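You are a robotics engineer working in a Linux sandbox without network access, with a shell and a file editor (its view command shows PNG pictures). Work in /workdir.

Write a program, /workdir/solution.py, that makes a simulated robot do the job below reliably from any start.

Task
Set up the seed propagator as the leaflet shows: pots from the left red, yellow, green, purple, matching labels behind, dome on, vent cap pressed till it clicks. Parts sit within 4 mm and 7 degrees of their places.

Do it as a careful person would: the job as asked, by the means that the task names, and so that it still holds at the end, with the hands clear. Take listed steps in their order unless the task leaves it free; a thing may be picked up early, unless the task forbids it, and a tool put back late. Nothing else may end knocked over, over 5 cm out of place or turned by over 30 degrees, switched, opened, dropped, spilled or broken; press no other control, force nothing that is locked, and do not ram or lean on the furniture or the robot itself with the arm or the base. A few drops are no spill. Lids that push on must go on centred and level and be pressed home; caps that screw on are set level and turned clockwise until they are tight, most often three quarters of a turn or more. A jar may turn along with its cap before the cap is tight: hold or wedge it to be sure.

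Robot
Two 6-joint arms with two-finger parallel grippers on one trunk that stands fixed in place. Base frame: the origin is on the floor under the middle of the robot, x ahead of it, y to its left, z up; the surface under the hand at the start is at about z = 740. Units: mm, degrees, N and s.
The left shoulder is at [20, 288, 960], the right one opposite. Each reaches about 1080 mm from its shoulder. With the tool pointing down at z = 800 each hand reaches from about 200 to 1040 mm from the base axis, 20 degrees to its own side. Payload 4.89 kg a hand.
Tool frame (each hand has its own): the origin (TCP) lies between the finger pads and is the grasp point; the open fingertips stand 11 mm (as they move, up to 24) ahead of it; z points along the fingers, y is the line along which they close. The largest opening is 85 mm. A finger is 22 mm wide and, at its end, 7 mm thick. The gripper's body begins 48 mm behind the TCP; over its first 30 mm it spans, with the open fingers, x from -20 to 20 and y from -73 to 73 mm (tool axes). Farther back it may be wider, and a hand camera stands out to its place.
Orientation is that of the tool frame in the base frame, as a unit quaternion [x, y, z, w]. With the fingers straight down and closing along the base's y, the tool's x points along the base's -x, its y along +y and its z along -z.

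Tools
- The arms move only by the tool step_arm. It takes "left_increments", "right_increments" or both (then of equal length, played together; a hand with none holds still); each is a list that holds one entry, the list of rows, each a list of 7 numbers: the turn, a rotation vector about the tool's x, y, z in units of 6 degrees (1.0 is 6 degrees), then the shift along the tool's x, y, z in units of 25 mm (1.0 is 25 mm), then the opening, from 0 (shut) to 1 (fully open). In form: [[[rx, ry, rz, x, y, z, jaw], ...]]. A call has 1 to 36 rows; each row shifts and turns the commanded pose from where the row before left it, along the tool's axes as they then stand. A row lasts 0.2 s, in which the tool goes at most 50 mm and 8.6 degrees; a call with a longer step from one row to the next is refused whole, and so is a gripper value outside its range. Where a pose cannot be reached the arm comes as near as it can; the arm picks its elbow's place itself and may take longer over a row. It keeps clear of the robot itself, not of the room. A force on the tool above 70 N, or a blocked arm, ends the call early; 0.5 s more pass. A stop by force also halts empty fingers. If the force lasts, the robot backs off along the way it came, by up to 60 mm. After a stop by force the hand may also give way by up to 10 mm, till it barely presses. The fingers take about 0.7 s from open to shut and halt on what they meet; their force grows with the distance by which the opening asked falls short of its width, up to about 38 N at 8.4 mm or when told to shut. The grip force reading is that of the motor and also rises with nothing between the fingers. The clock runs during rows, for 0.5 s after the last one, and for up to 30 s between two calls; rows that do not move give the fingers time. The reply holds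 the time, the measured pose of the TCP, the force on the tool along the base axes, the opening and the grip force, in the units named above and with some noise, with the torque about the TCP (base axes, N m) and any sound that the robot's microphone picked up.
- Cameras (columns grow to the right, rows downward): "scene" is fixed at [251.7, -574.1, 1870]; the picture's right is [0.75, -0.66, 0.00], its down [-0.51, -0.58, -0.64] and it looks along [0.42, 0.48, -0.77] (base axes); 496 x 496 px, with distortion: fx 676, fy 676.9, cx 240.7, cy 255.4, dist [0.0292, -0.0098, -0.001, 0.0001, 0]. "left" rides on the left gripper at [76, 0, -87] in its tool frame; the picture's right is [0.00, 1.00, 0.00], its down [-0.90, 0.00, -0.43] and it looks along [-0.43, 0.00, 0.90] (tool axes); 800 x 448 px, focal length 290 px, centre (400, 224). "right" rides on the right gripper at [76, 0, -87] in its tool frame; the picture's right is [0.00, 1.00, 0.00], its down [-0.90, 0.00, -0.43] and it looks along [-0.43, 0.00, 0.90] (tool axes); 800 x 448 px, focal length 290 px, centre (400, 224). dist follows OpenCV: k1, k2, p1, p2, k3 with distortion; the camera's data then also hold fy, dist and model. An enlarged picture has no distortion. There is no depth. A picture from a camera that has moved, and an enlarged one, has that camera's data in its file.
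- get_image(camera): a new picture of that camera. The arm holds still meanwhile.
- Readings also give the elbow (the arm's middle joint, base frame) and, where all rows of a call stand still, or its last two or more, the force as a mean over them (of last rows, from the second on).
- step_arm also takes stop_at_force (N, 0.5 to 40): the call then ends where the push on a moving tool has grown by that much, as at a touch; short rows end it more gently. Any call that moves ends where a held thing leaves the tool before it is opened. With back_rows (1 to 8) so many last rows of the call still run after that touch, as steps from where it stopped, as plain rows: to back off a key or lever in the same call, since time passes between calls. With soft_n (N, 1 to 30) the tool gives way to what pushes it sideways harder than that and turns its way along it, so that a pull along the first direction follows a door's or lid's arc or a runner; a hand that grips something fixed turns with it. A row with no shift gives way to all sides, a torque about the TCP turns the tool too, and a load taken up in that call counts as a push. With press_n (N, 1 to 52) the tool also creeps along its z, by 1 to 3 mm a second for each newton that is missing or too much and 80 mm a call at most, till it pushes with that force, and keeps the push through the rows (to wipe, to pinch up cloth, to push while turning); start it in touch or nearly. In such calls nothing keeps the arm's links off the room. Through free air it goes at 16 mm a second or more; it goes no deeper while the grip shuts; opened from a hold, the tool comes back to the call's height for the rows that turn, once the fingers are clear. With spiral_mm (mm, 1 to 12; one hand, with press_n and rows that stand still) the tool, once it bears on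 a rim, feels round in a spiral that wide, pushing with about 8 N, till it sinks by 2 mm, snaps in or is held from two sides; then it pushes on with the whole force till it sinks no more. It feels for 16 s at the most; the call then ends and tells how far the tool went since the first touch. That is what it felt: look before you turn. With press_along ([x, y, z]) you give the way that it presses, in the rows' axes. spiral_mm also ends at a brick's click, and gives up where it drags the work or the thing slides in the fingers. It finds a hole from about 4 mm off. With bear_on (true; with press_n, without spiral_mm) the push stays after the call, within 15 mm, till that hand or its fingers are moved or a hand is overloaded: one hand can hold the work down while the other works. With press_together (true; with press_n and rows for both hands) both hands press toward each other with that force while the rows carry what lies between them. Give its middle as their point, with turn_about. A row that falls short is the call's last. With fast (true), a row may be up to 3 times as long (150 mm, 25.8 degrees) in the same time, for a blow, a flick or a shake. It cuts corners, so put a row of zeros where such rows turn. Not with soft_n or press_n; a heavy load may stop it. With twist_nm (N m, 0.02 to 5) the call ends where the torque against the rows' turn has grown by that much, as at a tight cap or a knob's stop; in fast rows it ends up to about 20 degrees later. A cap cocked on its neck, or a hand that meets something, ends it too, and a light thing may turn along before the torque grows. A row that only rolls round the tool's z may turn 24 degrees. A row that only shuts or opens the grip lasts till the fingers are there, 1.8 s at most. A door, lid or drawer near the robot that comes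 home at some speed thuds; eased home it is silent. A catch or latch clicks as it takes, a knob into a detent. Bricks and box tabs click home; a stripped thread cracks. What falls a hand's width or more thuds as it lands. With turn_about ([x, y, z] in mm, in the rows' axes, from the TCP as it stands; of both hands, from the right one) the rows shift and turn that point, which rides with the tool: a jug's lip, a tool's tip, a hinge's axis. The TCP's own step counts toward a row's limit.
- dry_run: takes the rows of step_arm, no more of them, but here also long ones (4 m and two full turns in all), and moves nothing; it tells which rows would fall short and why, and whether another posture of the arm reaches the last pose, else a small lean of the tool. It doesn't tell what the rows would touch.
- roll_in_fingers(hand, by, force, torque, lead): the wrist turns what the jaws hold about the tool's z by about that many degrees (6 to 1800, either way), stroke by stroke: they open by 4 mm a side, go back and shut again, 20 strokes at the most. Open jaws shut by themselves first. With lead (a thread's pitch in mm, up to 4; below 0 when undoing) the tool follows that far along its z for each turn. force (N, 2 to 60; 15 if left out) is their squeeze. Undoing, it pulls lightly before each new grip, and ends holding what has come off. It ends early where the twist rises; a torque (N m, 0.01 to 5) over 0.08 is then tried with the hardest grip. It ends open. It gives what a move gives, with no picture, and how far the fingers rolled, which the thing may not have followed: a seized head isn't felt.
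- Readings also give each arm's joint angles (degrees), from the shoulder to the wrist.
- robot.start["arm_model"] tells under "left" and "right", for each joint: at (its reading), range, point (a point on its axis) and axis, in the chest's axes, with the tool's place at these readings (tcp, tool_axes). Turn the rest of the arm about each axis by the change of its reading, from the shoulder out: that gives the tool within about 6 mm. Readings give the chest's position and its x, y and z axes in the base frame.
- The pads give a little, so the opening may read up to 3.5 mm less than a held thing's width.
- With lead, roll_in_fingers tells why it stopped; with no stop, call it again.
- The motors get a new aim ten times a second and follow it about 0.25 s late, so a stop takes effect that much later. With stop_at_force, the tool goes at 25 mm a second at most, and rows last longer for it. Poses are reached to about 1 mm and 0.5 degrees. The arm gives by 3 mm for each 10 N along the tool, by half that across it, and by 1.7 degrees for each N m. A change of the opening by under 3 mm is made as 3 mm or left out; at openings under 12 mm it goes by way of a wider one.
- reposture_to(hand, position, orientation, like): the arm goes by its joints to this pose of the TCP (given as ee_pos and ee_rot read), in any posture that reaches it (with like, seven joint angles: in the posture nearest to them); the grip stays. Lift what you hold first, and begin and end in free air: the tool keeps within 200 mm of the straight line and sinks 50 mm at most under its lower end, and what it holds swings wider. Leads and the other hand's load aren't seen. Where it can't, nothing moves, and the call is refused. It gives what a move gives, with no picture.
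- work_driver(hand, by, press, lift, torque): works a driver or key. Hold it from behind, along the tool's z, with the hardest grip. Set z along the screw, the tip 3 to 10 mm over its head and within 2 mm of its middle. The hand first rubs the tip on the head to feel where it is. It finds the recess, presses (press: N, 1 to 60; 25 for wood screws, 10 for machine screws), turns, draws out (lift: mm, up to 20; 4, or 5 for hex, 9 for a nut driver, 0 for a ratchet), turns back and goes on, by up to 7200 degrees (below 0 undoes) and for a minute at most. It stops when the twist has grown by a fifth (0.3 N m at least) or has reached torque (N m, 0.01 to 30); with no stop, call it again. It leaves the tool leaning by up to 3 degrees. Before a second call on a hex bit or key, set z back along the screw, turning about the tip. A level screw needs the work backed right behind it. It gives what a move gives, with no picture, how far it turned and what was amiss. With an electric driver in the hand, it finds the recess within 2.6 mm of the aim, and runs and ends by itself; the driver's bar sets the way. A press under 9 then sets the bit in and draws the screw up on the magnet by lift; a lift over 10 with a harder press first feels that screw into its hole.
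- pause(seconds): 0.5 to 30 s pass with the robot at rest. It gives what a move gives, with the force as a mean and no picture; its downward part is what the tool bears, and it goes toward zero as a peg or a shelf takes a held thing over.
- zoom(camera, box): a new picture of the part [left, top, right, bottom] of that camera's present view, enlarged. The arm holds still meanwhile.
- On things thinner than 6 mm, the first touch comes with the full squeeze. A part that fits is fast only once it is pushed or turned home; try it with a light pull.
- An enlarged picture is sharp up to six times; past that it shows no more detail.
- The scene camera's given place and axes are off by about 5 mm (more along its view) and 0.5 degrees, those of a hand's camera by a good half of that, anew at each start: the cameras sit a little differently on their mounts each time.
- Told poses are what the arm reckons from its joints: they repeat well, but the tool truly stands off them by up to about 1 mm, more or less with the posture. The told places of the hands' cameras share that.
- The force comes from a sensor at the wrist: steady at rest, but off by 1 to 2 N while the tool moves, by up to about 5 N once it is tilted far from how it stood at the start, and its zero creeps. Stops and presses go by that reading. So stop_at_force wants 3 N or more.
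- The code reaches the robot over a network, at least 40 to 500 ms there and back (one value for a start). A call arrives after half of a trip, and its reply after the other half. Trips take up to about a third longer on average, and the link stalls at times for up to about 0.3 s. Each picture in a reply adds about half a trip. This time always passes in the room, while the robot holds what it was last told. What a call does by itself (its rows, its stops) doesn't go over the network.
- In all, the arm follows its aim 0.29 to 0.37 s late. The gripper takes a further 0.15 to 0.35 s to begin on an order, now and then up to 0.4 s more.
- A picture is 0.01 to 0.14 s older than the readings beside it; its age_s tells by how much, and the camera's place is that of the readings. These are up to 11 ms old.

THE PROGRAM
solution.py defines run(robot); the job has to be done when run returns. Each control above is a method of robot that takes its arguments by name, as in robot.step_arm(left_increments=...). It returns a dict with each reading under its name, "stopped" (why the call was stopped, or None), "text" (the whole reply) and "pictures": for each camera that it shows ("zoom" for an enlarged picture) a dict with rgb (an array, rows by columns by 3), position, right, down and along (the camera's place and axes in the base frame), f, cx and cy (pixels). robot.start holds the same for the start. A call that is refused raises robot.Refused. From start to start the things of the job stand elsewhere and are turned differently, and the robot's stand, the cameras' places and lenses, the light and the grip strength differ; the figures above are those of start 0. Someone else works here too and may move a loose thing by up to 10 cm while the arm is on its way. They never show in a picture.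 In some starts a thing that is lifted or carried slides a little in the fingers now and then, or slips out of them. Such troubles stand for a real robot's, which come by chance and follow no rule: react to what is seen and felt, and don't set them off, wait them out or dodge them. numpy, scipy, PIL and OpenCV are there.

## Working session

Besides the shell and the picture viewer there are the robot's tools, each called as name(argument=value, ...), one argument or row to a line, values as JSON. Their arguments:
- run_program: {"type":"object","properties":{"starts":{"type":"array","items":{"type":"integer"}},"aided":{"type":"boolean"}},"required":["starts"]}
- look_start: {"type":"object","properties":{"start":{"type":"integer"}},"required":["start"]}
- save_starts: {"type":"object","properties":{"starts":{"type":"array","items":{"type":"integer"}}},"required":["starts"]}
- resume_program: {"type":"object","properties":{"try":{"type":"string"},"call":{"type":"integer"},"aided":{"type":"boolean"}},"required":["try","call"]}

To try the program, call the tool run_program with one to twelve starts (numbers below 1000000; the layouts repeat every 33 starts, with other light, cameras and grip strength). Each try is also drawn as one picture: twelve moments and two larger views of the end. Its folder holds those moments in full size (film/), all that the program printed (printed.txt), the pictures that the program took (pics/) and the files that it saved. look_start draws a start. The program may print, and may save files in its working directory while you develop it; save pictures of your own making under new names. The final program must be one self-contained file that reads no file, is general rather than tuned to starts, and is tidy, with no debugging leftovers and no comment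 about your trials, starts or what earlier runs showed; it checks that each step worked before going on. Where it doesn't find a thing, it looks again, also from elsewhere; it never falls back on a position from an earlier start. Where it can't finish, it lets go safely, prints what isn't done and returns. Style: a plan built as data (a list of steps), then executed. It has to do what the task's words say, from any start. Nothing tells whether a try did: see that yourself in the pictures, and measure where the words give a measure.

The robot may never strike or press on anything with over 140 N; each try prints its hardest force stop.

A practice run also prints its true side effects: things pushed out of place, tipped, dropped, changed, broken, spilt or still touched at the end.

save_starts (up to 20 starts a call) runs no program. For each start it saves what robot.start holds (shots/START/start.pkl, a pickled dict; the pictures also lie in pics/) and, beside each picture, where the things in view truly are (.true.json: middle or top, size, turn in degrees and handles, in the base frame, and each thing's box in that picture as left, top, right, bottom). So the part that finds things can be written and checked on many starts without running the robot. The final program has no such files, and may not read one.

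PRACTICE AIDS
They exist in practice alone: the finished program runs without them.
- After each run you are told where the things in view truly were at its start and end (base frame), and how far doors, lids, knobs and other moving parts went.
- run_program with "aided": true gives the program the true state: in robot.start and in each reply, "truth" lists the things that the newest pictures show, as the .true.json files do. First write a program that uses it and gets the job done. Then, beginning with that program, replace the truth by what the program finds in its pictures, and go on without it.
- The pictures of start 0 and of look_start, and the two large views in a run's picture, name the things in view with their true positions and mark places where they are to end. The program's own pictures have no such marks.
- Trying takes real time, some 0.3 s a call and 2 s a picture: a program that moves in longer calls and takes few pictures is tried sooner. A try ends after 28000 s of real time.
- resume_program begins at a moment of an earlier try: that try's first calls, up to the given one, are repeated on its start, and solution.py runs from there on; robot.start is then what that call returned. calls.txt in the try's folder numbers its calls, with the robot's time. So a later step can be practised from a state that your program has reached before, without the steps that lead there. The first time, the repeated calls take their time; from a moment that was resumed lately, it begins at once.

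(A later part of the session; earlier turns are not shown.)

```bash
cd /workdir; grep -l "leaflet" shots/*/pics/*.true.json | head -40; python3 - <<'E'
import json,glob
for i in range(33):
    T={}
    for f in glob.glob(f'shots/{i}/pics/*.true.json'):
        for t in json.load(open(f))['things']: T[t['name']]=t
    for n in ['dome board','seedling board','propagator leaflet','yellow t-shirt']:
        if n in T: print(i,{k:v for k,v in T[n].items() if k!='box'})
E
cat > lib0.py <<'E'
import numpy as np, cv2, pickle, json
from scipy.spatial.transform import Rotation as Rot
def down(yaw=0, pitch=0):
    R0=np.array([[-1,0,0],[0,1,0],[0,0,-1.]])
    return Rot.from_euler('z',yaw,degrees=True).as_matrix()@Rot.from_euler('y',-pitch,degrees=True).as_matrix()@R0
class Bot:
    def __init__(s,robot):
        s.r=robot; s.last=robot.start; s.jaw={'left':1.,'right':1.}; s.n=0
    def pose(s,h):
        return np.array(s.last[h+'_ee_pos'],float), Rot.from_quat(s.last[h+'_ee_rot']).as_matrix()
    def move(s,h,p,R=None,jaw=None,step=40,**kw):
        p0,R0=s.pose(h)
        if R is None: R=R0
        if jaw is not None: s.jaw[h]=jaw
        p=np.array(p,float)
        rv=Rot.from_matrix(R0.T@R).as_rotvec(degrees=True)
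        n=int(max(1,np.ceil(np.linalg.norm(p-p0)/step),np.ceil(np.linalg.norm(rv)/8)))
        rows=[];Rc=R0
        for i in range(n):
            d=Rc.T@(p-p0)/n
            rows.append(list(rv/n/6)+list(d/25)+[s.jaw[h]])
            Rc=Rc@Rot.from_rotvec(rv/n,degrees=True).as_matrix()
        for i in range(0,n,36):
            s.last=s.r.step_arm(**{h+'_increments':[rows[i:i+36]]},**kw)
        q,Q=s.pose(h)
        print(h,'->',p.round(1),'got',q,'ang err',np.linalg.norm(Rot.from_matrix(Q.T@R).as_rotvec(degrees=True)).round(2),s.last['stopped'],list(s.last['pictures']),s.last['clock'])
        return s.last
    def save(s,name,pic):
        cv2.imwrite(name+'.png',pic['rgb'][:,:,::-1])
        json.dump({k:(np.array(v).tolist()) for k,v in pic.items() if k!='rgb'},open(name+'.json','w'))
    def zoom(s,cam,box,name):
        r=s.r.zoom(camera=cam,box=box); s.save(name,r['pictures']['zoom']); print(name,r['pictures']['zoom']['rgb'].shape,r['pictures']['zoom']['f'],r.get('clock')); return r
    def img(s,cam,name):
        r=s.r.get_image(camera=cam); s.save(name,r['pictures'][cam]); return r
    def zoom_at(s,cam,P,rad,name):
        p,R=s.pose(cam)
        c=p+R@np.array([76,0,-87.]); a=R@np.array([-.43,0,.903]); d=R@np.array([-.903,0,-.43]); r=R[:,1]
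        v=np.array(P)-c; z=v@a; u=400+290*(v@r)/z; w=224+290*(v@d)/z; h=290*rad/z
        return s.zoom(cam,[int(max(0,u-h)),int(max(0,w-h)),int(min(800,u+h)),int(min(448,w+h))],name)
E
cat lib0.py > solution.py; cat >> solution.py <<'E'
def run(robot):
    b=Bot(robot)
    print([m for m in dir(robot) if not m.startswith('_')])
    r=b.move('left',[800,140,1050],down(0,35)); print(r['text'])
    b.img('left','leaf0')
    r=b.zoom_at('left',[1030,140,860],220,'leaf1'); print(r['text'], r.keys())
    b.zoom_at('left',[1030,230,860],110,'leaf2')
    b.zoom_at('left',[1030,50,860],110,'leaf3')
    b.move('left',[800,140,1000],down(0,0))
    b.zoom_at('left',[802,140,770],170,'trough')
    b.move('left',[800,376,950],down(0,0))
    b.zoom_at('left',[817,376,760],170,'plate')
    b.zoom_at('left',[817,376,760],70,'plate2')
    b.move('left',[800,504,1000],down(0,0))
    b.zoom_at('left',[817,504,800],170,'dome')
    b.zoom_at('left',[817,504,840],50,'dome2')
    b.move('right',[800,-120,950],down(0,0))
    b.zoom_at('right',[810,-120,760],170,'pots')
    b.zoom_at('right',[900,-120,770],80,'labels')
    b.zoom_at('right',[792,-77,770],50,'pot')
E
```

```text
shots/12/pics/000_left.true.json
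shots/12/pics/000_right.true.json
shots/12/pics/000_scene.true.json
1 {'name': 'dome board', 'centre': [817.0, 390.0, 746.0], 'size': [240.0, 305.0, 12.0], 'yaw': -90.0, 'tilt': 0, 'foot_top_z': [740.0, 752.0]}
1 {'name': 'seedling board', 'centre': [814.0, -168.0, 753.0], 'size': [150.0, 305.0, 26.0], 'yaw': -88.0, 'tilt': 0, 'foot_top_z': [740.0, 765.0]}
1 {'name': 'yellow t-shirt', 'centre': [987.0, -385.0, 746.0], 'corners': [[1150.0, -292.0, 743.0], [825.0, -289.0, 749.0], [821.0, -509.0, 742.0], [1153.0, -509.0, 742.0]], 'top_z': 759.0, 'own_corners': [[821.0, -509.0, 742.0], [1153.0, -509.0, 742.0], [1055.0, -406.0, 745.0], [918.0, -401.0, 745.0]], 'lies_open': 0.51, 'neck': [987.0, -485.0, 746.0]}
2 {'name': 'dome board', 'centre': [817.0, 540.0, 746.0], 'size': [240.0, 305.0, 12.0], 'yaw': -90.0, 'tilt': 0, 'foot_top_z': [740.0, 752.0]}
2 {'name': 'seedling board', 'centre': [817.0, -20.0, 753.0], 'size': [150.0, 305.0, 26.0], 'yaw': -90.0, 'tilt': 0, 'foot_top_z': [740.0, 765.0]}
3 {'name': 'dome board', 'centre': [817.0, 440.0, 746.0], 'size': [240.0, 305.0, 12.0], 'yaw': -90.0, 'tilt': 0, 'foot_top_z': [740.0, 752.0]}
4 {'name': 'dome board', 'centre': [817.0, 440.0, 746.0], 'size': [240.0, 305.0, 12.0], 'yaw': -90.0, 'tilt': 0, 'foot_top_z': [740.0, 752.0]}
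4 {'name': 'seedling board', 'centre': [817.0, -120.0, 753.0], 'size': [150.0, 305.0, 26.0], 'yaw': -90.0, 'tilt': 0, 'foot_top_z': [740.0, 765.0]}
4 {'name': 'yellow t-shirt', 'centre': [987.0, -335.0, 746.0], 'corners': [[1150.0, -242.0, 743.0], [825.0, -239.0, 749.0], [821.0, -459.0, 742.0], [1153.0, -459.0, 742.0]], 'top_z': 759.0, 'own_corners': [[821.0, -459.0, 742.0], [1153.0, -459.0, 742.0], [1055.0, -356.0, 745.0], [918.0, -351.0, 745.0]], 'lies_open': 0.51, 'neck': [987.0, -435.0, 746.0]}
5 {'name': 'seedling board', 'centre': [817.0, -20.0, 753.0], 'size': [150.0, 305.0, 26.0], 'yaw': -90.0, 'tilt': 0, 'foot_top_z': [740.0, 765.0]}
6 {'name': 'seedling board', 'centre': [817.0, -120.0, 753.0], 'size': [150.0, 305.0, 26.0], 'yaw': -90.0, 'tilt': 0, 'foot_top_z': [740.0, 765.0]}
7 {'name': 'seedling board', 'centre': [867.0, -220.0, 753.0], 'size': [150.0, 305.0, 26.0], 'yaw': -90.0, 'tilt': 0, 'foot_top_z': [740.0, 765.0]}
8 {'name': 'dome board', 'centre': [817.0, 440.0, 746.0], 'size': [240.0, 305.0, 12.0], 'yaw': -90.0, 'tilt': 0, 'foot_top_z': [740.0, 752.0]}
9 {'name': 'seedling board', 'centre': [817.0, -120.0, 753.0], 'size': [150.0, 305.0, 26.0], 'yaw': -90.0, 'tilt': 0, 'foot_top_z': [740.0, 765.0]}
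12 {'name': 'dome board', 'centre': [817.0, 440.0, 746.0], 'size': [240.0, 305.0, 12.0], 'yaw': -90.0, 'tilt': 0, 'foot_top_z': [740.0, 752.0]}
12 {'name': 'seedling board', 'centre': [817.0, -120.0, 753.0], 'size': [150.0, 305.0, 26.0], 'yaw': -90.0, 'tilt': 0, 'foot_top_z': [740.0, 765.0]}
12 {'name': 'propagator leaflet', 'centre': [1093.0, 137.0, 873.0], 'size': [420.0, 193.0, 265.0], 'yaw': -90.0, 'tilt': 0, 'foot_top_z': [740.0, 1005.0]}
13 {'name': 'dome board', 'centre': [814.0, 336.0, 746.0], 'size': [240.0, 305.0, 12.0], 'yaw': -89.0, 'tilt': 0, 'foot_top_z': [740.0, 752.0]}
13 {'name': 'seedling board', 'centre': [815.0, -226.0, 753.0], 'size': [150.0, 305.0, 26.0], 'yaw': -90.0, 'tilt': 0, 'foot_top_z': [740.0, 765.0]}
14 {'name': 'seedling board', 'centre': [817.0, -120.0, 753.0], 'size': [150.0, 305.0, 26.0], 'yaw': -90.0, 'tilt': 0, 'foot_top_z': [740.0, 765.0]}
15 {'name': 'dome board', 'centre': [817.0, 540.0, 746.0], 'size': [240.0, 305.0, 12.0], 'yaw': -90.0, 'tilt': 0, 'foot_top_z': [740.0, 752.0]}
15 {'name': 'seedling board', 'centre': [817.0, -20.0, 753.0], 'size': [150.0, 305.0, 26.0], 'yaw': -90.0, 'tilt': 0, 'foot_top_z': [740.0, 765.0]}
16 {'name': 'seedling board', 'centre': [812.0, -66.0, 753.0], 'size': [150.0, 305.0, 26.0], 'yaw': -91.0, 'tilt': 0, 'foot_top_z': [740.0, 765.0]}
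17 {'name': 'seedling board', 'centre': [817.0, -120.0, 753.0], 'size': [150.0, 305.0, 26.0], 'yaw': -90.0, 'tilt': 0, 'foot_top_z': [740.0, 765.0]}
18 {'name': 'seedling board', 'centre': [817.0, -120.0, 753.0], 'size': [150.0, 305.0, 26.0], 'yaw': -90.0, 'tilt': 0, 'foot_top_z': [740.0, 765.0]}
19 {'name': 'dome board', 'centre': [817.0, 440.0, 746.0], 'size': [240.0, 305.0, 12.0], 'yaw': -90.0, 'tilt': 0, 'foot_top_z': [740.0, 752.0]}
19 {'name': 'seedling board', 'centre': [817.0, -120.0, 753.0], 'size': [150.0, 305.0, 26.0], 'yaw': -90.0, 'tilt': 0, 'foot_top_z': [740.0, 765.0]}
20 {'name': 'dome board', 'centre': [817.0, 490.0, 746.0], 'size': [240.0, 305.0, 12.0], 'yaw': -90.0, 'tilt': 0, 'foot_top_z': [740.0, 752.0]}
20 {'name': 'seedling board', 'centre': [817.0, -70.0, 753.0], 'size': [150.0, 305.0, 26.0], 'yaw': -90.0, 'tilt': 0, 'foot_top_z': [740.0, 765.0]}
20 {'name': 'yellow t-shirt', 'centre': [987.0, -285.0, 746.0], 'corners': [[1150.0, -192.0, 743.0], [825.0, -189.0, 749.0], [821.0, -409.0, 742.0], [1153.0, -409.0, 742.0]], 'top_z': 759.0, 'own_corners': [[821.0, -409.0, 742.0], [1153.0, -409.0, 742.0], [1055.0, -306.0, 745.0], [918.0, -301.0, 745.0]], 'lies_open': 0.51, 'neck': [987.0, -385.0, 746.0]}
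21 {'name': 'seedling board', 'centre': [817.0, -70.0, 753.0], 'size': [150.0, 305.0, 26.0], 'yaw': -90.0, 'tilt': 0, 'foot_top_z': [740.0, 765.0]}
22 {'name': 'dome board', 'centre': [817.0, 390.0, 746.0], 'size': [240.0, 305.0, 12.0], 'yaw': -90.0, 'tilt': 0, 'foot_top_z': [740.0, 752.0]}
22 {'name': 'seedling board', 'centre': [817.0, -170.0, 753.0], 'size': [150.0, 305.0, 26.0], 'yaw': -90.0, 'tilt': 0, 'foot_top_z': [740.0, 765.0]}
23 {'name': 'dome board', 'centre': [817.0, 390.0, 746.0], 'size': [240.0, 305.0, 12.0], 'yaw': -90.0, 'tilt': 0, 'foot_top_z': [740.0, 752.0]}
23 {'name': 'seedling board', 'centre': [814.0, -168.0, 753.0], 'size': [150.0, 305.0, 26.0], 'yaw': -89.0, 'tilt': 0, 'foot_top_z': [740.0, 765.0]}
24 {'name': 'seedling board', 'centre': [817.0, -120.0, 753.0], 'size': [150.0, 305.0, 26.0], 'yaw': -90.0, 'tilt': 0, 'foot_top_z': [740.0, 765.0]}
24 {'name': 'yellow t-shirt', 'centre': [987.0, -335.0, 746.0], 'corners': [[1150.0, -242.0, 743.0], [825.0, -239.0, 749.0], [821.0, -459.0, 742.0], [1153.0, -459.0, 742.0]], 'top_z': 759.0, 'own_corners': [[821.0, -459.0, 742.0], [1153.0, -459.0, 742.0], [1055.0, -356.0, 745.0], [918.0, -351.0, 745.0]], 'lies_open': 0.51, 'neck': [987.0, -435.0, 746.0]}
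25 {'name': 'dome board', 'centre': [867.0, 390.0, 746.0], 'size': [240.0, 305.0, 12.0], 'yaw': -90.0, 'tilt': 0, 'foot_top_z': [740.0, 752.0]}
26 {'name': 'seedling board', 'centre': [817.0, -120.0, 753.0], 'size': [150.0, 305.0, 26.0], 'yaw': -90.0, 'tilt': 0, 'foot_top_z': [740.0, 765.0]}
26 {'name': 'yellow t-shirt', 'centre': [987.0, -335.0, 746.0], 'corners': [[1150.0, -242.0, 743.0], [825.0, -239.0, 749.0], [821.0, -459.0, 742.0], [1153.0, -459.0, 742.0]], 'top_z': 759.0, 'own_corners': [[821.0, -459.0, 742.0], [1153.0, -459.0, 742.0], [1055.0, -356.0, 745.0], [918.0, -351.0, 745.0]], 'lies_open': 0.51, 'neck': [987.0, -435.0, 746.0]}
27 {'name': 'seedling board', 'centre': [817.0, -120.0, 753.0], 'size': [150.0, 305.0, 26.0], 'yaw': -90.0, 'tilt': 0, 'foot_top_z': [740.0, 765.0]}
27 {'name': 'yellow t-shirt', 'centre': [987.0, -335.0, 746.0], 'corners': [[1150.0, -242.0, 743.0], [825.0, -239.0, 749.0], [821.0, -459.0, 742.0], [1153.0, -459.0, 742.0]], 'top_z': 759.0, 'own_corners': [[821.0, -459.0, 742.0], [1153.0, -459.0, 742.0], [1055.0, -356.0, 745.0], [918.0, -351.0, 745.0]], 'lies_open': 0.51, 'neck': [987.0, -435.0, 746.0]}
28 {'name': 'dome board', 'centre': [817.0, 490.0, 746.0], 'size': [240.0, 305.0, 12.0], 'yaw': -90.0, 'tilt': 0, 'foot_top_z': [740.0, 752.0]}
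28 {'name': 'seedling board', 'centre': [817.0, -70.0, 753.0], 'size': [150.0, 305.0, 26.0], 'yaw': -90.0, 'tilt': 0, 'foot_top_z': [740.0, 765.0]}
29 {'name': 'seedling board', 'centre': [817.0, -120.0, 753.0], 'size': [150.0, 305.0, 26.0], 'yaw': -90.0, 'tilt': 0, 'foot_top_z': [740.0, 765.0]}
29 {'name': 'yellow t-shirt', 'centre': [987.0, -335.0, 746.0], 'corners': [[1150.0, -242.0, 743.0], [825.0, -239.0, 749.0], [821.0, -459.0, 742.0], [1153.0, -459.0, 742.0]], 'top_z': 759.0, 'own_corners': [[821.0, -459.0, 742.0], [1153.0, -459.0, 742.0], [1055.0, -356.0, 745.0], [918.0, -351.0, 745.0]], 'lies_open': 0.51, 'neck': [987.0, -435.0, 746.0]}
30 {'name': 'seedling board', 'centre': [867.0, -170.0, 753.0], 'size': [150.0, 305.0, 26.0], 'yaw': -90.0, 'tilt': 0, 'foot_top_z': [740.0, 765.0]}
31 {'name': 'seedling board', 'centre': [817.0, -120.0, 753.0], 'size': [150.0, 305.0, 26.0], 'yaw': -90.0, 'tilt': 0, 'foot_top_z': [740.0, 765.0]}
32 {'name': 'dome board', 'centre': [817.0, 440.0, 746.0], 'size': [240.0, 305.0, 12.0], 'yaw': -90.0, 'tilt': 0, 'foot_top_z': [740.0, 752.0]}
32 {'name': 'seedling board', 'centre': [817.0, -120.0, 753.0], 'size': [150.0, 305.0, 26.0], 'yaw': -90.0, 'tilt': 0, 'foot_top_z': [740.0, 765.0]}
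32 {'name': 'yellow t-shirt', 'centre': [987.0, -335.0, 746.0], 'corners': [[1150.0, -242.0, 743.0], [825.0, -239.0, 749.0], [821.0, -459.0, 742.0], [1153.0, -459.0, 742.0]], 'top_z': 759.0, 'own_corners': [[821.0, -459.0, 742.0], [1153.0, -459.0, 742.0], [1055.0, -356.0, 745.0], [918.0, -351.0, 745.0]], 'lies_open': 0.51, 'neck': [987.0, -435.0, 746.0]}
```

run_program(
  starts=[31],
  aided=true,
)

```text
start 31: the program ran to its end; ended at 13 s after 17 calls; force stops 0; side effects: none; picture: runs/003_start31/film.png
truly, at the start (base frame, mm): stoneware trough middle [802.0, 140.0, 766.0], turned -90.0 degrees; pot plate middle [817.0, 376.0, 769.0], turned 0.0 degrees; clear dome middle [817.0, 504.0, 798.0], turned 0.0 degrees; red seedling pot middle [792.0, -163.0, 778.0], turned -90.0 degrees; tomato label middle [857.0, -77.0, 773.0], turned -90.0 degrees; yellow seedling pot middle [705.0, -77.0, 778.0], turned -90.0 degrees; pepper label middle [899.0, -163.0, 773.0], turned -90.0 degrees; green seedling pot middle [792.0, -77.0, 778.0], turned -90.0 degrees; basil label middle [857.0, -163.0, 773.0], turned -90.0 degrees; purple seedling pot middle [705.0, -163.0, 778.0], turned -90.0 degrees; eggplant label middle [899.0, -77.0, 773.0], turned -90.0 degrees; vent cap middle [945.0, -120.0, 760.0], turned -90.0 degrees; seedling board middle [817.0, -120.0, 753.0], turned -90.0 degrees
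truly, at the end (base frame, mm): stoneware trough middle [802.0, 140.0, 766.0], turned -90.0 degrees; pot plate middle [817.0, 376.0, 769.0], turned 0.0 degrees; clear dome middle [817.0, 504.0, 798.0], turned 0.0 degrees; red seedling pot middle [792.0, -163.0, 778.0], turned -90.0 degrees; tomato label middle [857.0, -77.0, 773.0], turned -90.0 degrees; yellow seedling pot middle [705.0, -77.0, 778.0], turned -90.0 degrees; pepper label middle [899.0, -163.0, 773.0], turned -90.0 degrees; green seedling pot middle [792.0, -77.0, 778.0], turned -90.0 degrees; basil label middle [857.0, -163.0, 773.0], turned -90.0 degrees; purple seedling pot middle [705.0, -163.0, 778.0], turned -90.0 degrees; eggplant label middle [899.0, -77.0, 773.0], turned -90.0 degrees; vent cap middle [945.0, -120.0, 760.0], turned -90.0 degrees; seedling board middle [817.0, -120.0, 753.0], turned -90.0 degrees; dome board middle [817.0, 440.0, 746.0], turned -90.0 degrees; yellow t-shirt middle [987.0, -335.0, 746.0], its own corners (two of the hem, then the upper outer ends) [[821.0, -459.0, 742.0], [1153.0, -459.0, 742.0], [1055.0, -356.0, 745.0], [918.0, -351.0, 745.0]], the middle of its top edge [987.0, -435.0, 746.0], 51% lying open; propagator leaflet middle [1082.0, 140.0, 873.0], turned -90.0 degrees
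['Refused', 'start']
left -> [ 800.  140. 1050.] got [ 800.2  139.1 1049.5] ang err 0.27 None [] 2.3
clock: 2.3
left_ee_pos: [800.2, 139.1, 1049.5]
left_ee_rot: [0.002, 0.954, -0.001, 0.3]
left_wrist_force: [-0.7, -0.6, -0.6]
left_ft_torque: [0.08, -0.18, 0.06]
left_width: 85.1
left_gripper_force: 0.0
left_joint angles: [13.3, 28.3, 0.0, 82.9, 145.4, 97.4, 10.9]
left_elbow: [255.0, 367.0, 1334.2]
right_ee_pos: [519.8, -211.1, 1048.0]
right_ee_rot: [0.002, 1.0, 0.0, 0.0]
right_wrist_force: [0.2, -0.2, 0.0]
right_ft_torque: [0.03, 0.03, 0.0]
right_width: 85.1
right_gripper_force: 0.1
right_joint angles: [9.0, 0.9, 0.0, 103.1, 104.1, 90.0, 9.2]
right_elbow: [65.0, -411.9, 1385.2]
left joints allow a turn about the tool's z of: [180.0, -160.0]
chest position: [0.2, 0.0, 959.9]
chest axes: [[1.0, -0.0001, -0.0001], [0.0001, 1.0, 0.0], [0.0001, 0.0, 1.0]]
leaf1 (448, 800, 3) 412.6 None
1.42 times; it has an f, cx and cy of its own dict_keys(['stopped', 'text', '1.42 times; it has an f, cx and cy of its own', 'truth', 'pictures'])
leaf2 (448, 800, 3) 822.6 None
leaf3 (448, 800, 3) 827.9 None
left -> [ 800.  140. 1000.] got [ 799.7  140.5 1000.7] ang err 0.38 None [] 5.1
trough (448, 800, 3) 422.0 None
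left -> [800. 376. 950.] got [799.4 375.9 950.8] ang err 0.28 None [] 7.5
plate (448, 800, 3) 383.4 None
plate2 (448, 800, 3) 935.1 None
left -> [ 800.  504. 1000.] got [ 800.4  503.9 1000. ] ang err 0.36 None [] 9.6
dome (448, 800, 3) 395.1 None
dome2 (448, 800, 3) 1181.6 None
right -> [ 800. -120.  950.] got [ 800.3 -119.8  949. ] ang err 0.26 None [] 12.5
pots (448, 800, 3) 377.8 None
labels (448, 800, 3) 884.2 None
pot (448, 800, 3) 1214.7 None
```

```bash
cd /workdir; ls -R runs/003_start31; cat runs/003_start31/calls.txt
```

```text
runs/003_start31:
calls.txt
dome.json
dome.png
dome2.json
dome2.png
film
film.png
labels.json
labels.png
leaf0.json
leaf0.png
leaf1.json
leaf1.png
leaf2.json
leaf2.png
leaf3.json
leaf3.png
pics
plate.json
plate.png
plate2.json
plate2.png
pot.json
pot.png
pots.json
pots.png
printed.txt
solution.py
trough.json
trough.png

runs/003_start31/film:
00_0s.png
01_0s.png
02_5s.png
03_5s.png
04_5s.png
05_5s.png
06_13s.png
07_13s.png
08_13s.png
09_13s.png
10_13s.png
11_13s.png

runs/003_start31/pics:
000_left.json
000_left.png
000_right.json
000_right.png
000_scene.json
000_scene.png
002_left.json
002_left.png
003_zoom.json
003_zoom.png
004_zoom.json
004_zoom.png
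005_zoom.json
005_zoom.png
008_zoom.json
008_zoom.png
010_zoom.json
010_zoom.png
011_zoom.json
011_zoom.png
013_zoom.json
013_zoom.png
014_zoom.json
014_zoom.png
017_zoom.json
017_zoom.png
018_zoom.json
018_zoom.png
019_zoom.json
019_zoom.png
1 2.3 s step_arm
2 2.4 s get_image
3 2.7 s zoom
4 2.9 s zoom
5 3.2 s zoom
6 5.1 s step_arm
7 5.2 s zoom
8 7.5 s step_arm
9 7.7 s zoom
10 7.9 s zoom
11 9.6 s step_arm
12 9.8 s zoom
13 10.0 s zoom
14 12.5 s step_arm
15 12.7 s zoom
16 12.9 s zoom
17 13.2 s zoom
```

View /workdir/runs/003_start31/film.png

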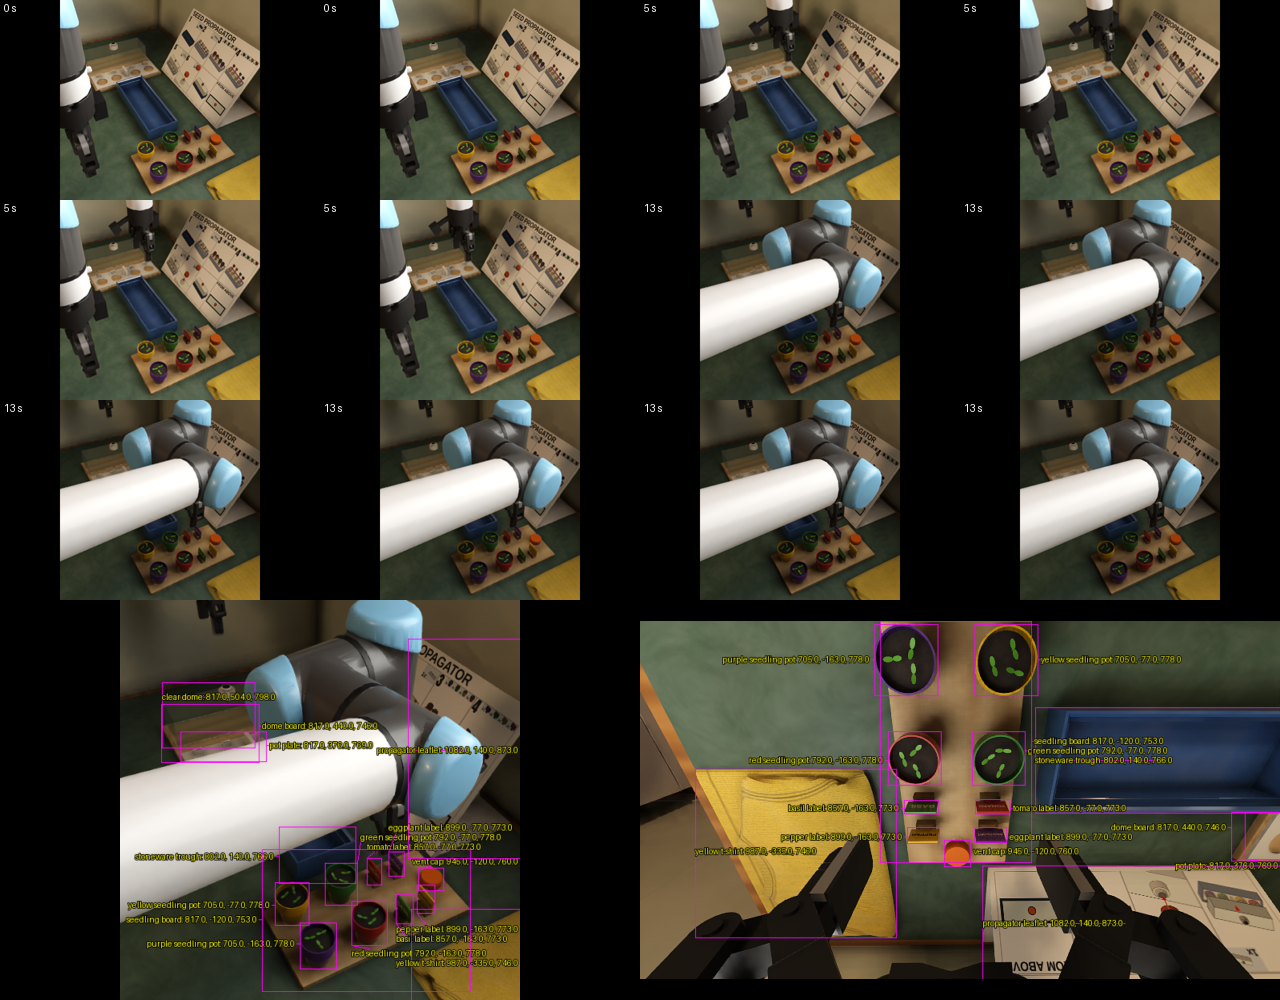

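```bash
cd /workdir; cat > tmp/mont.py <<'E'
import sys,cv2,numpy as np
# mont.py out cols rot files...
out,cols,rot=sys.argv[1],int(sys.argv[2]),int(sys.argv[3])
ims=[cv2.imread(f) for f in sys.argv[4:]]
if rot: ims=[i[::-1,::-1] for i in ims]
h=max(i.shape[0] for i in ims); w=max(i.shape[1] for i in ims)
ims=[cv2.copyMakeBorder(np.ascontiguousarray(i),0,h-i.shape[0],0,w-i.shape[1],0) for i in ims]
while len(ims)%cols: ims.append(np.zeros_like(ims[0]))
cv2.imwrite(out,np.vstack([np.hstack(ims[i:i+cols]) for i in range(0,len(ims),cols)]))
E
R=runs/003_start31; python3 tmp/mont.py tmp/a.png 2 1 $R/leaf1.png $R/leaf2.png $R/leaf3.png $R/trough.png;  python3 tmp/mont.py tmp/b.png 2 1 $R/plate.png $R/plate2.png $R/dome.png $R/dome2.png $R/labels.png $R/pot.png
```

```text
(no output)
```

View /workdir/tmp/a.png

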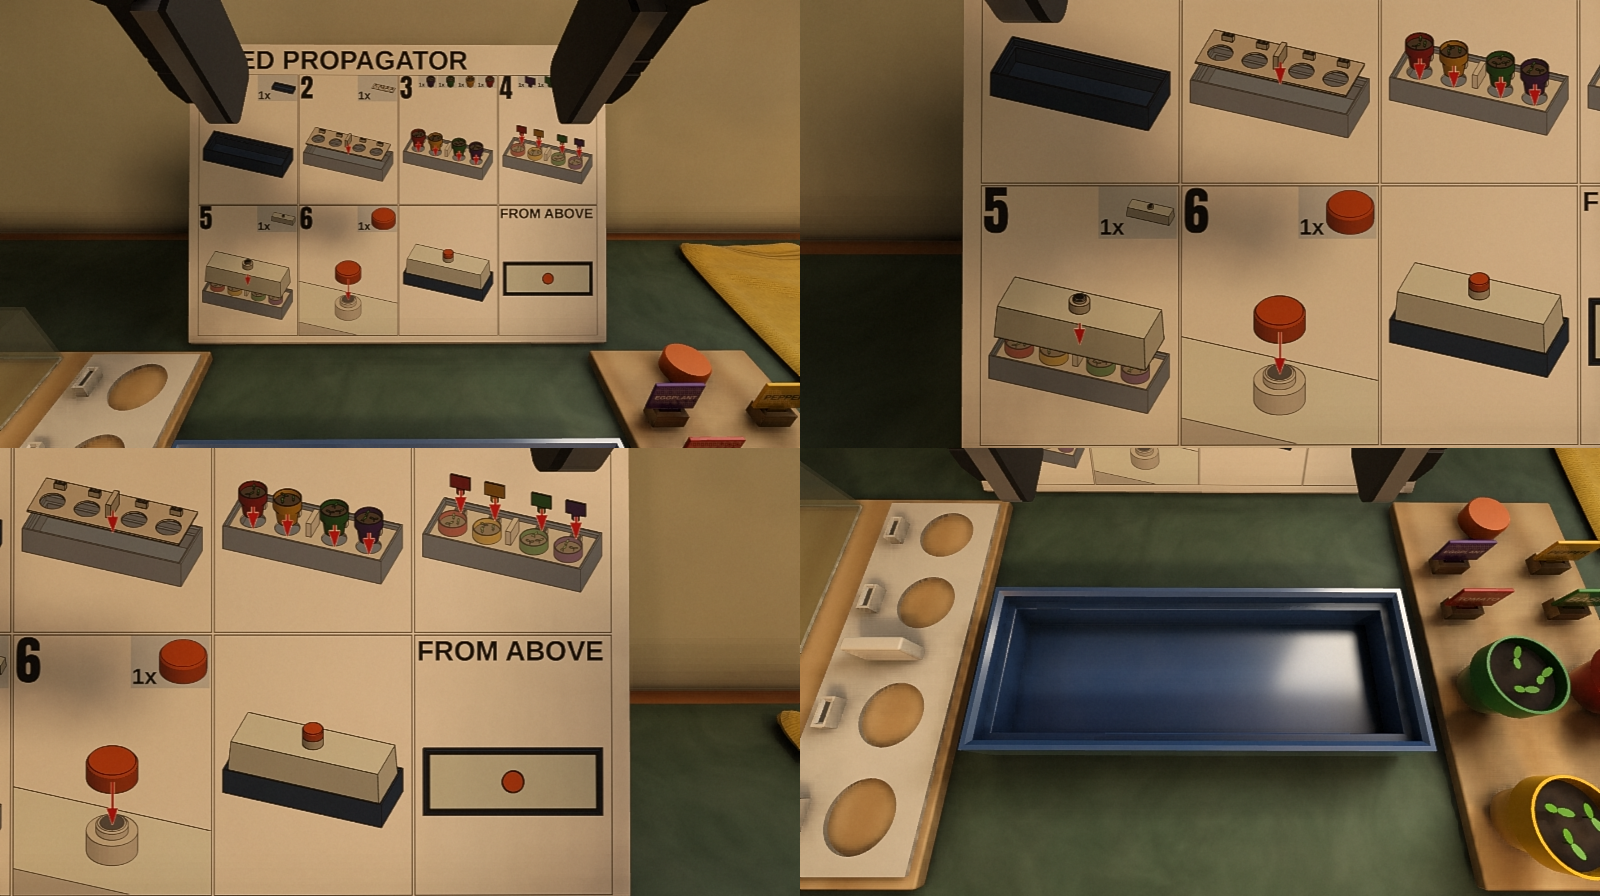

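View /workdir/tmp/b.png

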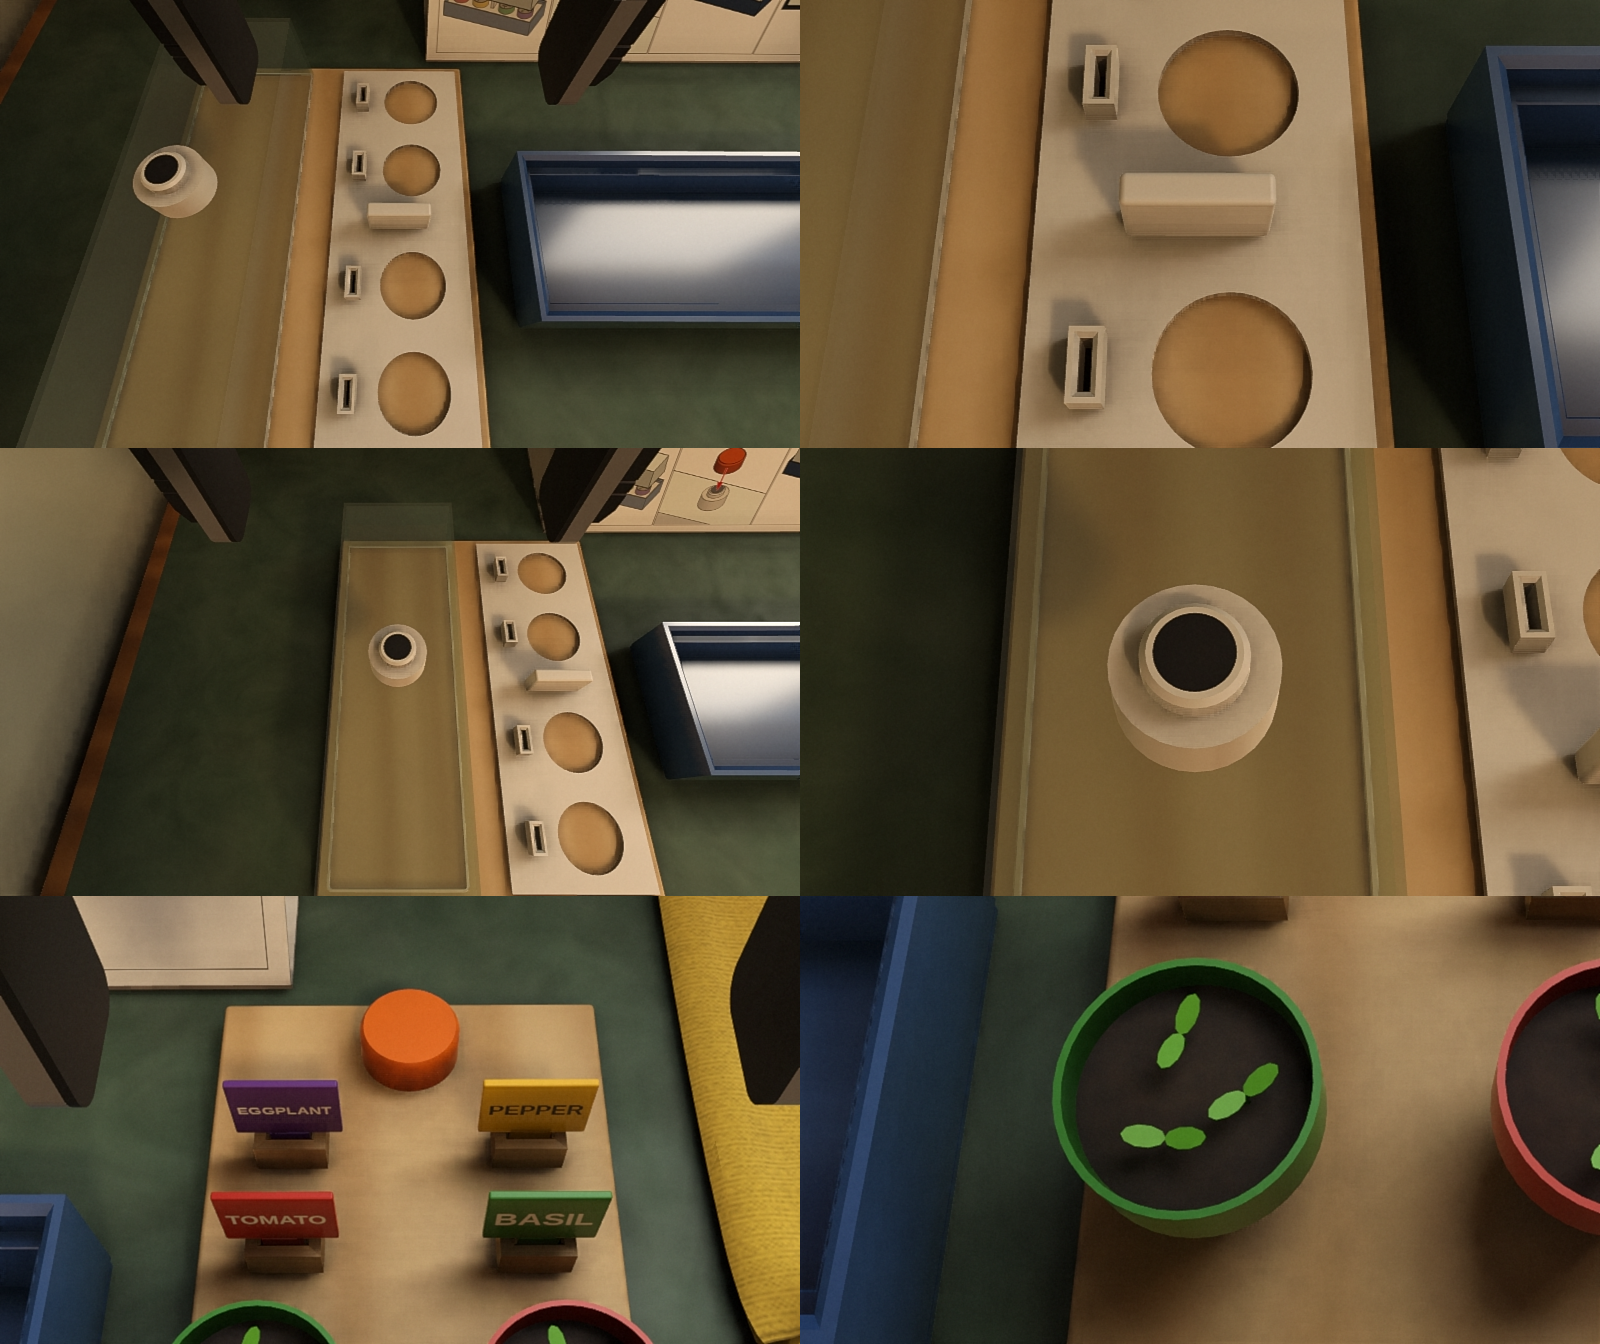

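```bash
cd /workdir; cat >> lib0.py <<'E'
def orient(az,tilt,roll):
    """tool leaning by tilt toward azimuth az; roll 0: camera on the near side"""
    return down(az,tilt)@Rot.from_euler('z',roll,degrees=True).as_matrix()
CAM=np.array([76,0,-87.]); CR=np.array([[0,1,0],[-.903,0,-.4295],[-.4295,0,.903]]).T
def ik(h,p,R):
    s=1 if h=='left' else -1
    w=np.array(p)-242*R[:,2]-np.array([60,420*s,960.])
    a=np.arctan2(w[1],w[0])+s*np.arcsin(134/np.hypot(w[0],w[1]))
    u=np.array([np.cos(a),np.sin(a),0]); n=np.array([-u[1],u[0],0])
    d=np.cross(R[:,2],n); d/=np.linalg.norm(d)
    e=w-100*d
    D=np.hypot(e@u,e[2])
    j6=np.degrees(np.arctan2(-d@R[:,1],-d@R[:,0]))
    return D,j6,np.degrees(a)
def view(T,R,dist,row=0.):
    ray=R@(CR@np.array([0,row,1.])); ray/=np.linalg.norm(ray)
    return np.array(T)-dist*ray-R@CAM
E
python3 - <<'E'
from lib0 import *
s=pickle.load(open('shots/0/start.pkl','rb'))
for h in ['left','right']:
    print(ik(h,s[h+'_ee_pos'],down()), s[h+'_joint angles'], np.sqrt(425**2+392**2+2*425*392*np.cos(np.radians(s[h+'_joint angles'][3]))))
print(ik('left',[800,140,1050],down(0,35)),np.sqrt(425**2+392**2+2*425*392*np.cos(np.radians(82.9))))
# needed tilt for labels
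for nm,(tx,ty),(ox,oy) in [('L0',(886,82),(0,-50)),('L2',(802,240),(0,100)),('L25',(852,90),(50,-50)),('L7',(852,40),(50,-100)),('L31',(802,140),(0,0))]:
    print(nm)
    for n,src,dy in [('red',(857,-77),105),('yel',(899,-163),42),('grn',(857,-163),-42),('pur',(899,-77),-105)]:
        P=[(src[0]+ox,src[1]+oy,z) for z in (785,850)]+[(tx+37,ty+dy,z) for z in (810,850)]
        o=n
        for h in ['left','right']:
            for az in [0,90,-90]:
                for t in range(0,61,5):
                    if max(ik(h,p,orient(az,t,180))[0] for p in P)<800: o+=f' | {h} az{az} t{t}'; break
        print(o)
E
```

```text
(np.float64(585.6135347027977), np.float64(17.002849130289107), np.float64(-17.002849130289107)) [17.0, 7.9, 0.0, 88.6, 96.5, 90.0, 17.0] 585.1750180590966
(np.float64(500.1091208544628), np.float64(-3.9560127364649036), np.float64(3.9560127364649036)) [3.9, -5.0, 0.0, 104.6, 99.7, 90.0, 3.9] 500.29940019291905
(np.float64(612.4910502007916), np.float64(10.972723891671484), np.float64(-13.31635918302945)) 612.758526705204
L0
red | left az0 t20 | left az-90 t30
yel | right az0 t45
grn | right az0 t25 | right az90 t50
pur | left az0 t35 | right az0 t15 | right az90 t35
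L2
red | left az0 t0 | left az90 t0 | left az-90 t0
yel | left az0 t20 | left az-90 t40
grn | left az0 t10 | left az-90 t15 | right az0 t35 | right az90 t45
pur | left az0 t10 | left az-90 t20 | right az0 t20 | right az90 t30
L25
red | left az0 t40
yel | right az0 t35 | right az90 t55
grn | right az0 t15 | right az90 t30
pur | right az0 t10 | right az90 t35
L7
red | right az0 t35
yel | right az0 t20 | right az90 t35
grn | right az0 t10 | right az90 t20
pur | right az0 t10 | right az90 t25
L31
red | left az0 t15 | left az-90 t20
yel | left az0 t50 | right az0 t30 | right az90 t40
grn | left az0 t30 | left az-90 t40 | right az0 t10 | right az90 t20
pur | left az0 t25 | left az-90 t40 | right az0 t5 | right az90 t5
```

```bash
cd /workdir; cat lib0.py > solution.py; cat >> solution.py <<'E'
def run(robot):
    b=Bot(robot)
    def shot(h,T,R,dist,rad,name,row=-0.1):
        p=view(T,R,dist,row); print(name,ik(h,p,R))
        b.move(h,p,R); b.zoom_at(h,T,rad,name)
    b.move('right',[500,-420,1050],down())
    T=[810,330,755]
    for i,(az,t,roll,d) in enumerate([(0,0,0,300),(0,0,70,300),(0,25,140,330),(-40,30,0,330),(0,0,-70,300),(0,25,-140,330)]):
        shot('left',T,orient(az,t,roll),d,170,f'cal{i}')
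    shot('left',[817,376,760],orient(0,25,-150),200,70,'plA')
    shot('left',[857,413,760],orient(0,25,-150),180,28,'soA')
    shot('left',[817,504,835],orient(0,25,-150),180,40,'knA')
    shot('left',[802,240,780],orient(0,25,-150),220,70,'trA')
    shot('left',[802,240,780],orient(0,0,-90),220,70,'trB')
    shot('left',[857,413,760],orient(0,0,-90),230,28,'soB')
    shot('left',[802,240,780],orient(0,10,0),220,70,'trC')
    shot('left',[817,376,760],orient(0,20,0),240,70,'plC')
    shot('left',[777,413,760],orient(0,20,0),240,28,'soC')
    shot('left',[817,504,825],orient(0,40,0),260,50,'knC')
    b.zoom_at('left',[690,504,790],70,'doC')
    shot('left',[705,-77,780],orient(-45,35,0),260,45,'potC')
    b.zoom_at('left',[899,-77,770],60,'labC')
    b.move('left',[600,100,1000],orient(-90,60,0))
    b.move('right',[600,-230,1000],down(90))
    b.img('left','gripA')
    b.move('right',[600,-230,1000],down(0))
    b.img('left','gripB')
    b.move('right',[600,-230,1000],down(0),jaw=0.3)
    robot.pause(seconds=1)
    b.img('left','gripC')
E
```

```text
(no output)
```

run_program(
  starts=[31],
)

```text
start 31: the program ran to its end; ended at 61 s after 45 calls; force stops 0; side effects: none; picture: runs/004_start31/film.png
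truly, at the start (base frame, mm): stoneware trough middle [802.0, 140.0, 766.0], turned -90.0 degrees; pot plate middle [817.0, 376.0, 769.0], turned 0.0 degrees; clear dome middle [817.0, 504.0, 798.0], turned 0.0 degrees; red seedling pot middle [792.0, -163.0, 778.0], turned -90.0 degrees; tomato label middle [857.0, -77.0, 773.0], turned -90.0 degrees; yellow seedling pot middle [705.0, -77.0, 778.0], turned -90.0 degrees; pepper label middle [899.0, -163.0, 773.0], turned -90.0 degrees; green seedling pot middle [792.0, -77.0, 778.0], turned -90.0 degrees; basil label middle [857.0, -163.0, 773.0], turned -90.0 degrees; purple seedling pot middle [705.0, -163.0, 778.0], turned -90.0 degrees; eggplant label middle [899.0, -77.0, 773.0], turned -90.0 degrees; vent cap middle [945.0, -120.0, 760.0], turned -90.0 degrees; seedling board middle [817.0, -120.0, 753.0], turned -90.0 degrees
truly, at the end (base frame, mm): stoneware trough middle [802.0, 140.0, 766.0], turned -90.0 degrees; pot plate middle [817.0, 376.0, 769.0], turned 0.0 degrees; clear dome middle [817.0, 504.0, 798.0], turned 0.0 degrees; red seedling pot middle [792.0, -163.0, 778.0], turned -90.0 degrees; tomato label middle [857.0, -77.0, 773.0], turned -90.0 degrees; yellow seedling pot middle [705.0, -77.0, 778.0], turned -90.0 degrees; pepper label middle [899.0, -163.0, 773.0], turned -90.0 degrees; green seedling pot middle [792.0, -77.0, 778.0], turned -90.0 degrees; basil label middle [857.0, -163.0, 773.0], turned -90.0 degrees; purple seedling pot middle [705.0, -163.0, 778.0], turned -90.0 degrees; eggplant label middle [899.0, -77.0, 773.0], turned -90.0 degrees; vent cap middle [945.0, -120.0, 760.0], turned -90.0 degrees; seedling board middle [817.0, -120.0, 753.0], turned -90.0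 degrees
one [] 23.0
plA (448, 800, 3) 637.1 None
soA (np.float64(544.9602857145173), np.float64(139.10449885051565), np.float64(11.99071808692375))
left -> [810.2 420.6 829.1] got [810.  420.  828.9] ang err 0.15 None [] 24.5
soA (448, 800, 3) 1428.3 None
knA (np.float64(523.1104010410248), np.float64(130.66882801764604), np.float64(21.160000195670662))
left -> [770.2 511.6 904.1] got [770.  512.4 904.3] ang err 0.34 None [] 26.3
knA (448, 800, 3) 1007.6 None
trA (np.float64(519.6283643005853), np.float64(153.94757727207733), np.float64(-4.354173311654585))
left -> [749.9 240.9 888.2] got [750.5 240.7 887.2] ang err 0.52 None [] 28.8
trA (448, 800, 3) 695.1 None
trB (np.float64(676.2316709059207), np.float64(93.3953511597797), np.float64(-3.395351159779706))
left -> [802.  241.7 900.1] got [801.8 241.  900. ] ang err 0.58 None [] 31.6
trB (448, 800, 3) 702.6 None
soB (np.float64(706.8238989156577), np.float64(80.94206649518799), np.float64(9.057933504811993))
left -> [857.  411.4 889.5] got [857.3 412.  890.6] ang err 0.42 None [] 34.6
soB (448, 800, 3) 1856.8 None
trC (np.float64(613.9745919022471), np.float64(3.7818122150790967), np.float64(-3.8399795412607505))
left -> [782.9 240.  898.6] got [782.9 240.2 898.9] ang err 0.12 None [] 38.9
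trC (448, 800, 3) 702.6 None
plC (np.float64(529.2494632556136), np.float64(-7.865140046331942), np.float64(8.36297909401956))
left -> [764.8 376.  888.8] got [764.2 375.9 888.8] ang err 0.35 None [] 40.8
plC (448, 800, 3) 764.6 None
soC (np.float64(487.88422084389777), np.float64(-11.88204813572525), np.float64(12.620883940654075))
left -> [724.8 413.  888.8] got [724.5 412.8 888.1] ang err 0.33 None [] 42.2
soC (448, 800, 3) 1911.4 None
knC (np.float64(413.2439816127295), np.float64(-19.914794574463514), np.float64(25.31097107804536))
left -> [706.6 504.  938.3] got [706.6 503.6 939.4] ang err 0.28 None [] 43.9
knC (448, 800, 3) 1160.5 None
doC (448, 800, 3) 878.2 None
potC (np.float64(486.00877815757383), np.float64(-19.89033205655973), np.float64(-21.169850740525337))
left -> [634.2  -6.2 902.5] got [632.6  -6.  901.2] ang err 0.43 None [] 47.8
potC (448, 800, 3) 1299.8 None
labC (448, 800, 3) 1444.2 None
left -> [ 600.  100. 1000.] got [600.3 101.2 998.8] ang err 0.33 None [] 50.5
right -> [ 600. -230. 1000.] got [ 599.  -228.8 1000.1] ang err 0.48 None [] 53.7
right -> [ 600. -230. 1000.] got [ 600.4 -230.1 1000.6] ang err 0.28 None [] 57.2
right -> [ 600. -230. 1000.] got [ 599.6 -230.7  999.8] ang err 0.23 None [] 59.2
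```

```bash
cd /workdir; R=runs/004_start31; python3 tmp/mont.py tmp/a.png 2 0 $R/{soA,soC,knC,doC,trA,trC}.png;  python3 tmp/mont.py tmp/b.png 2 1 $R/{potC,labC,gripA,gripB,gripC,soB}.png
```

```text
(no output)
```

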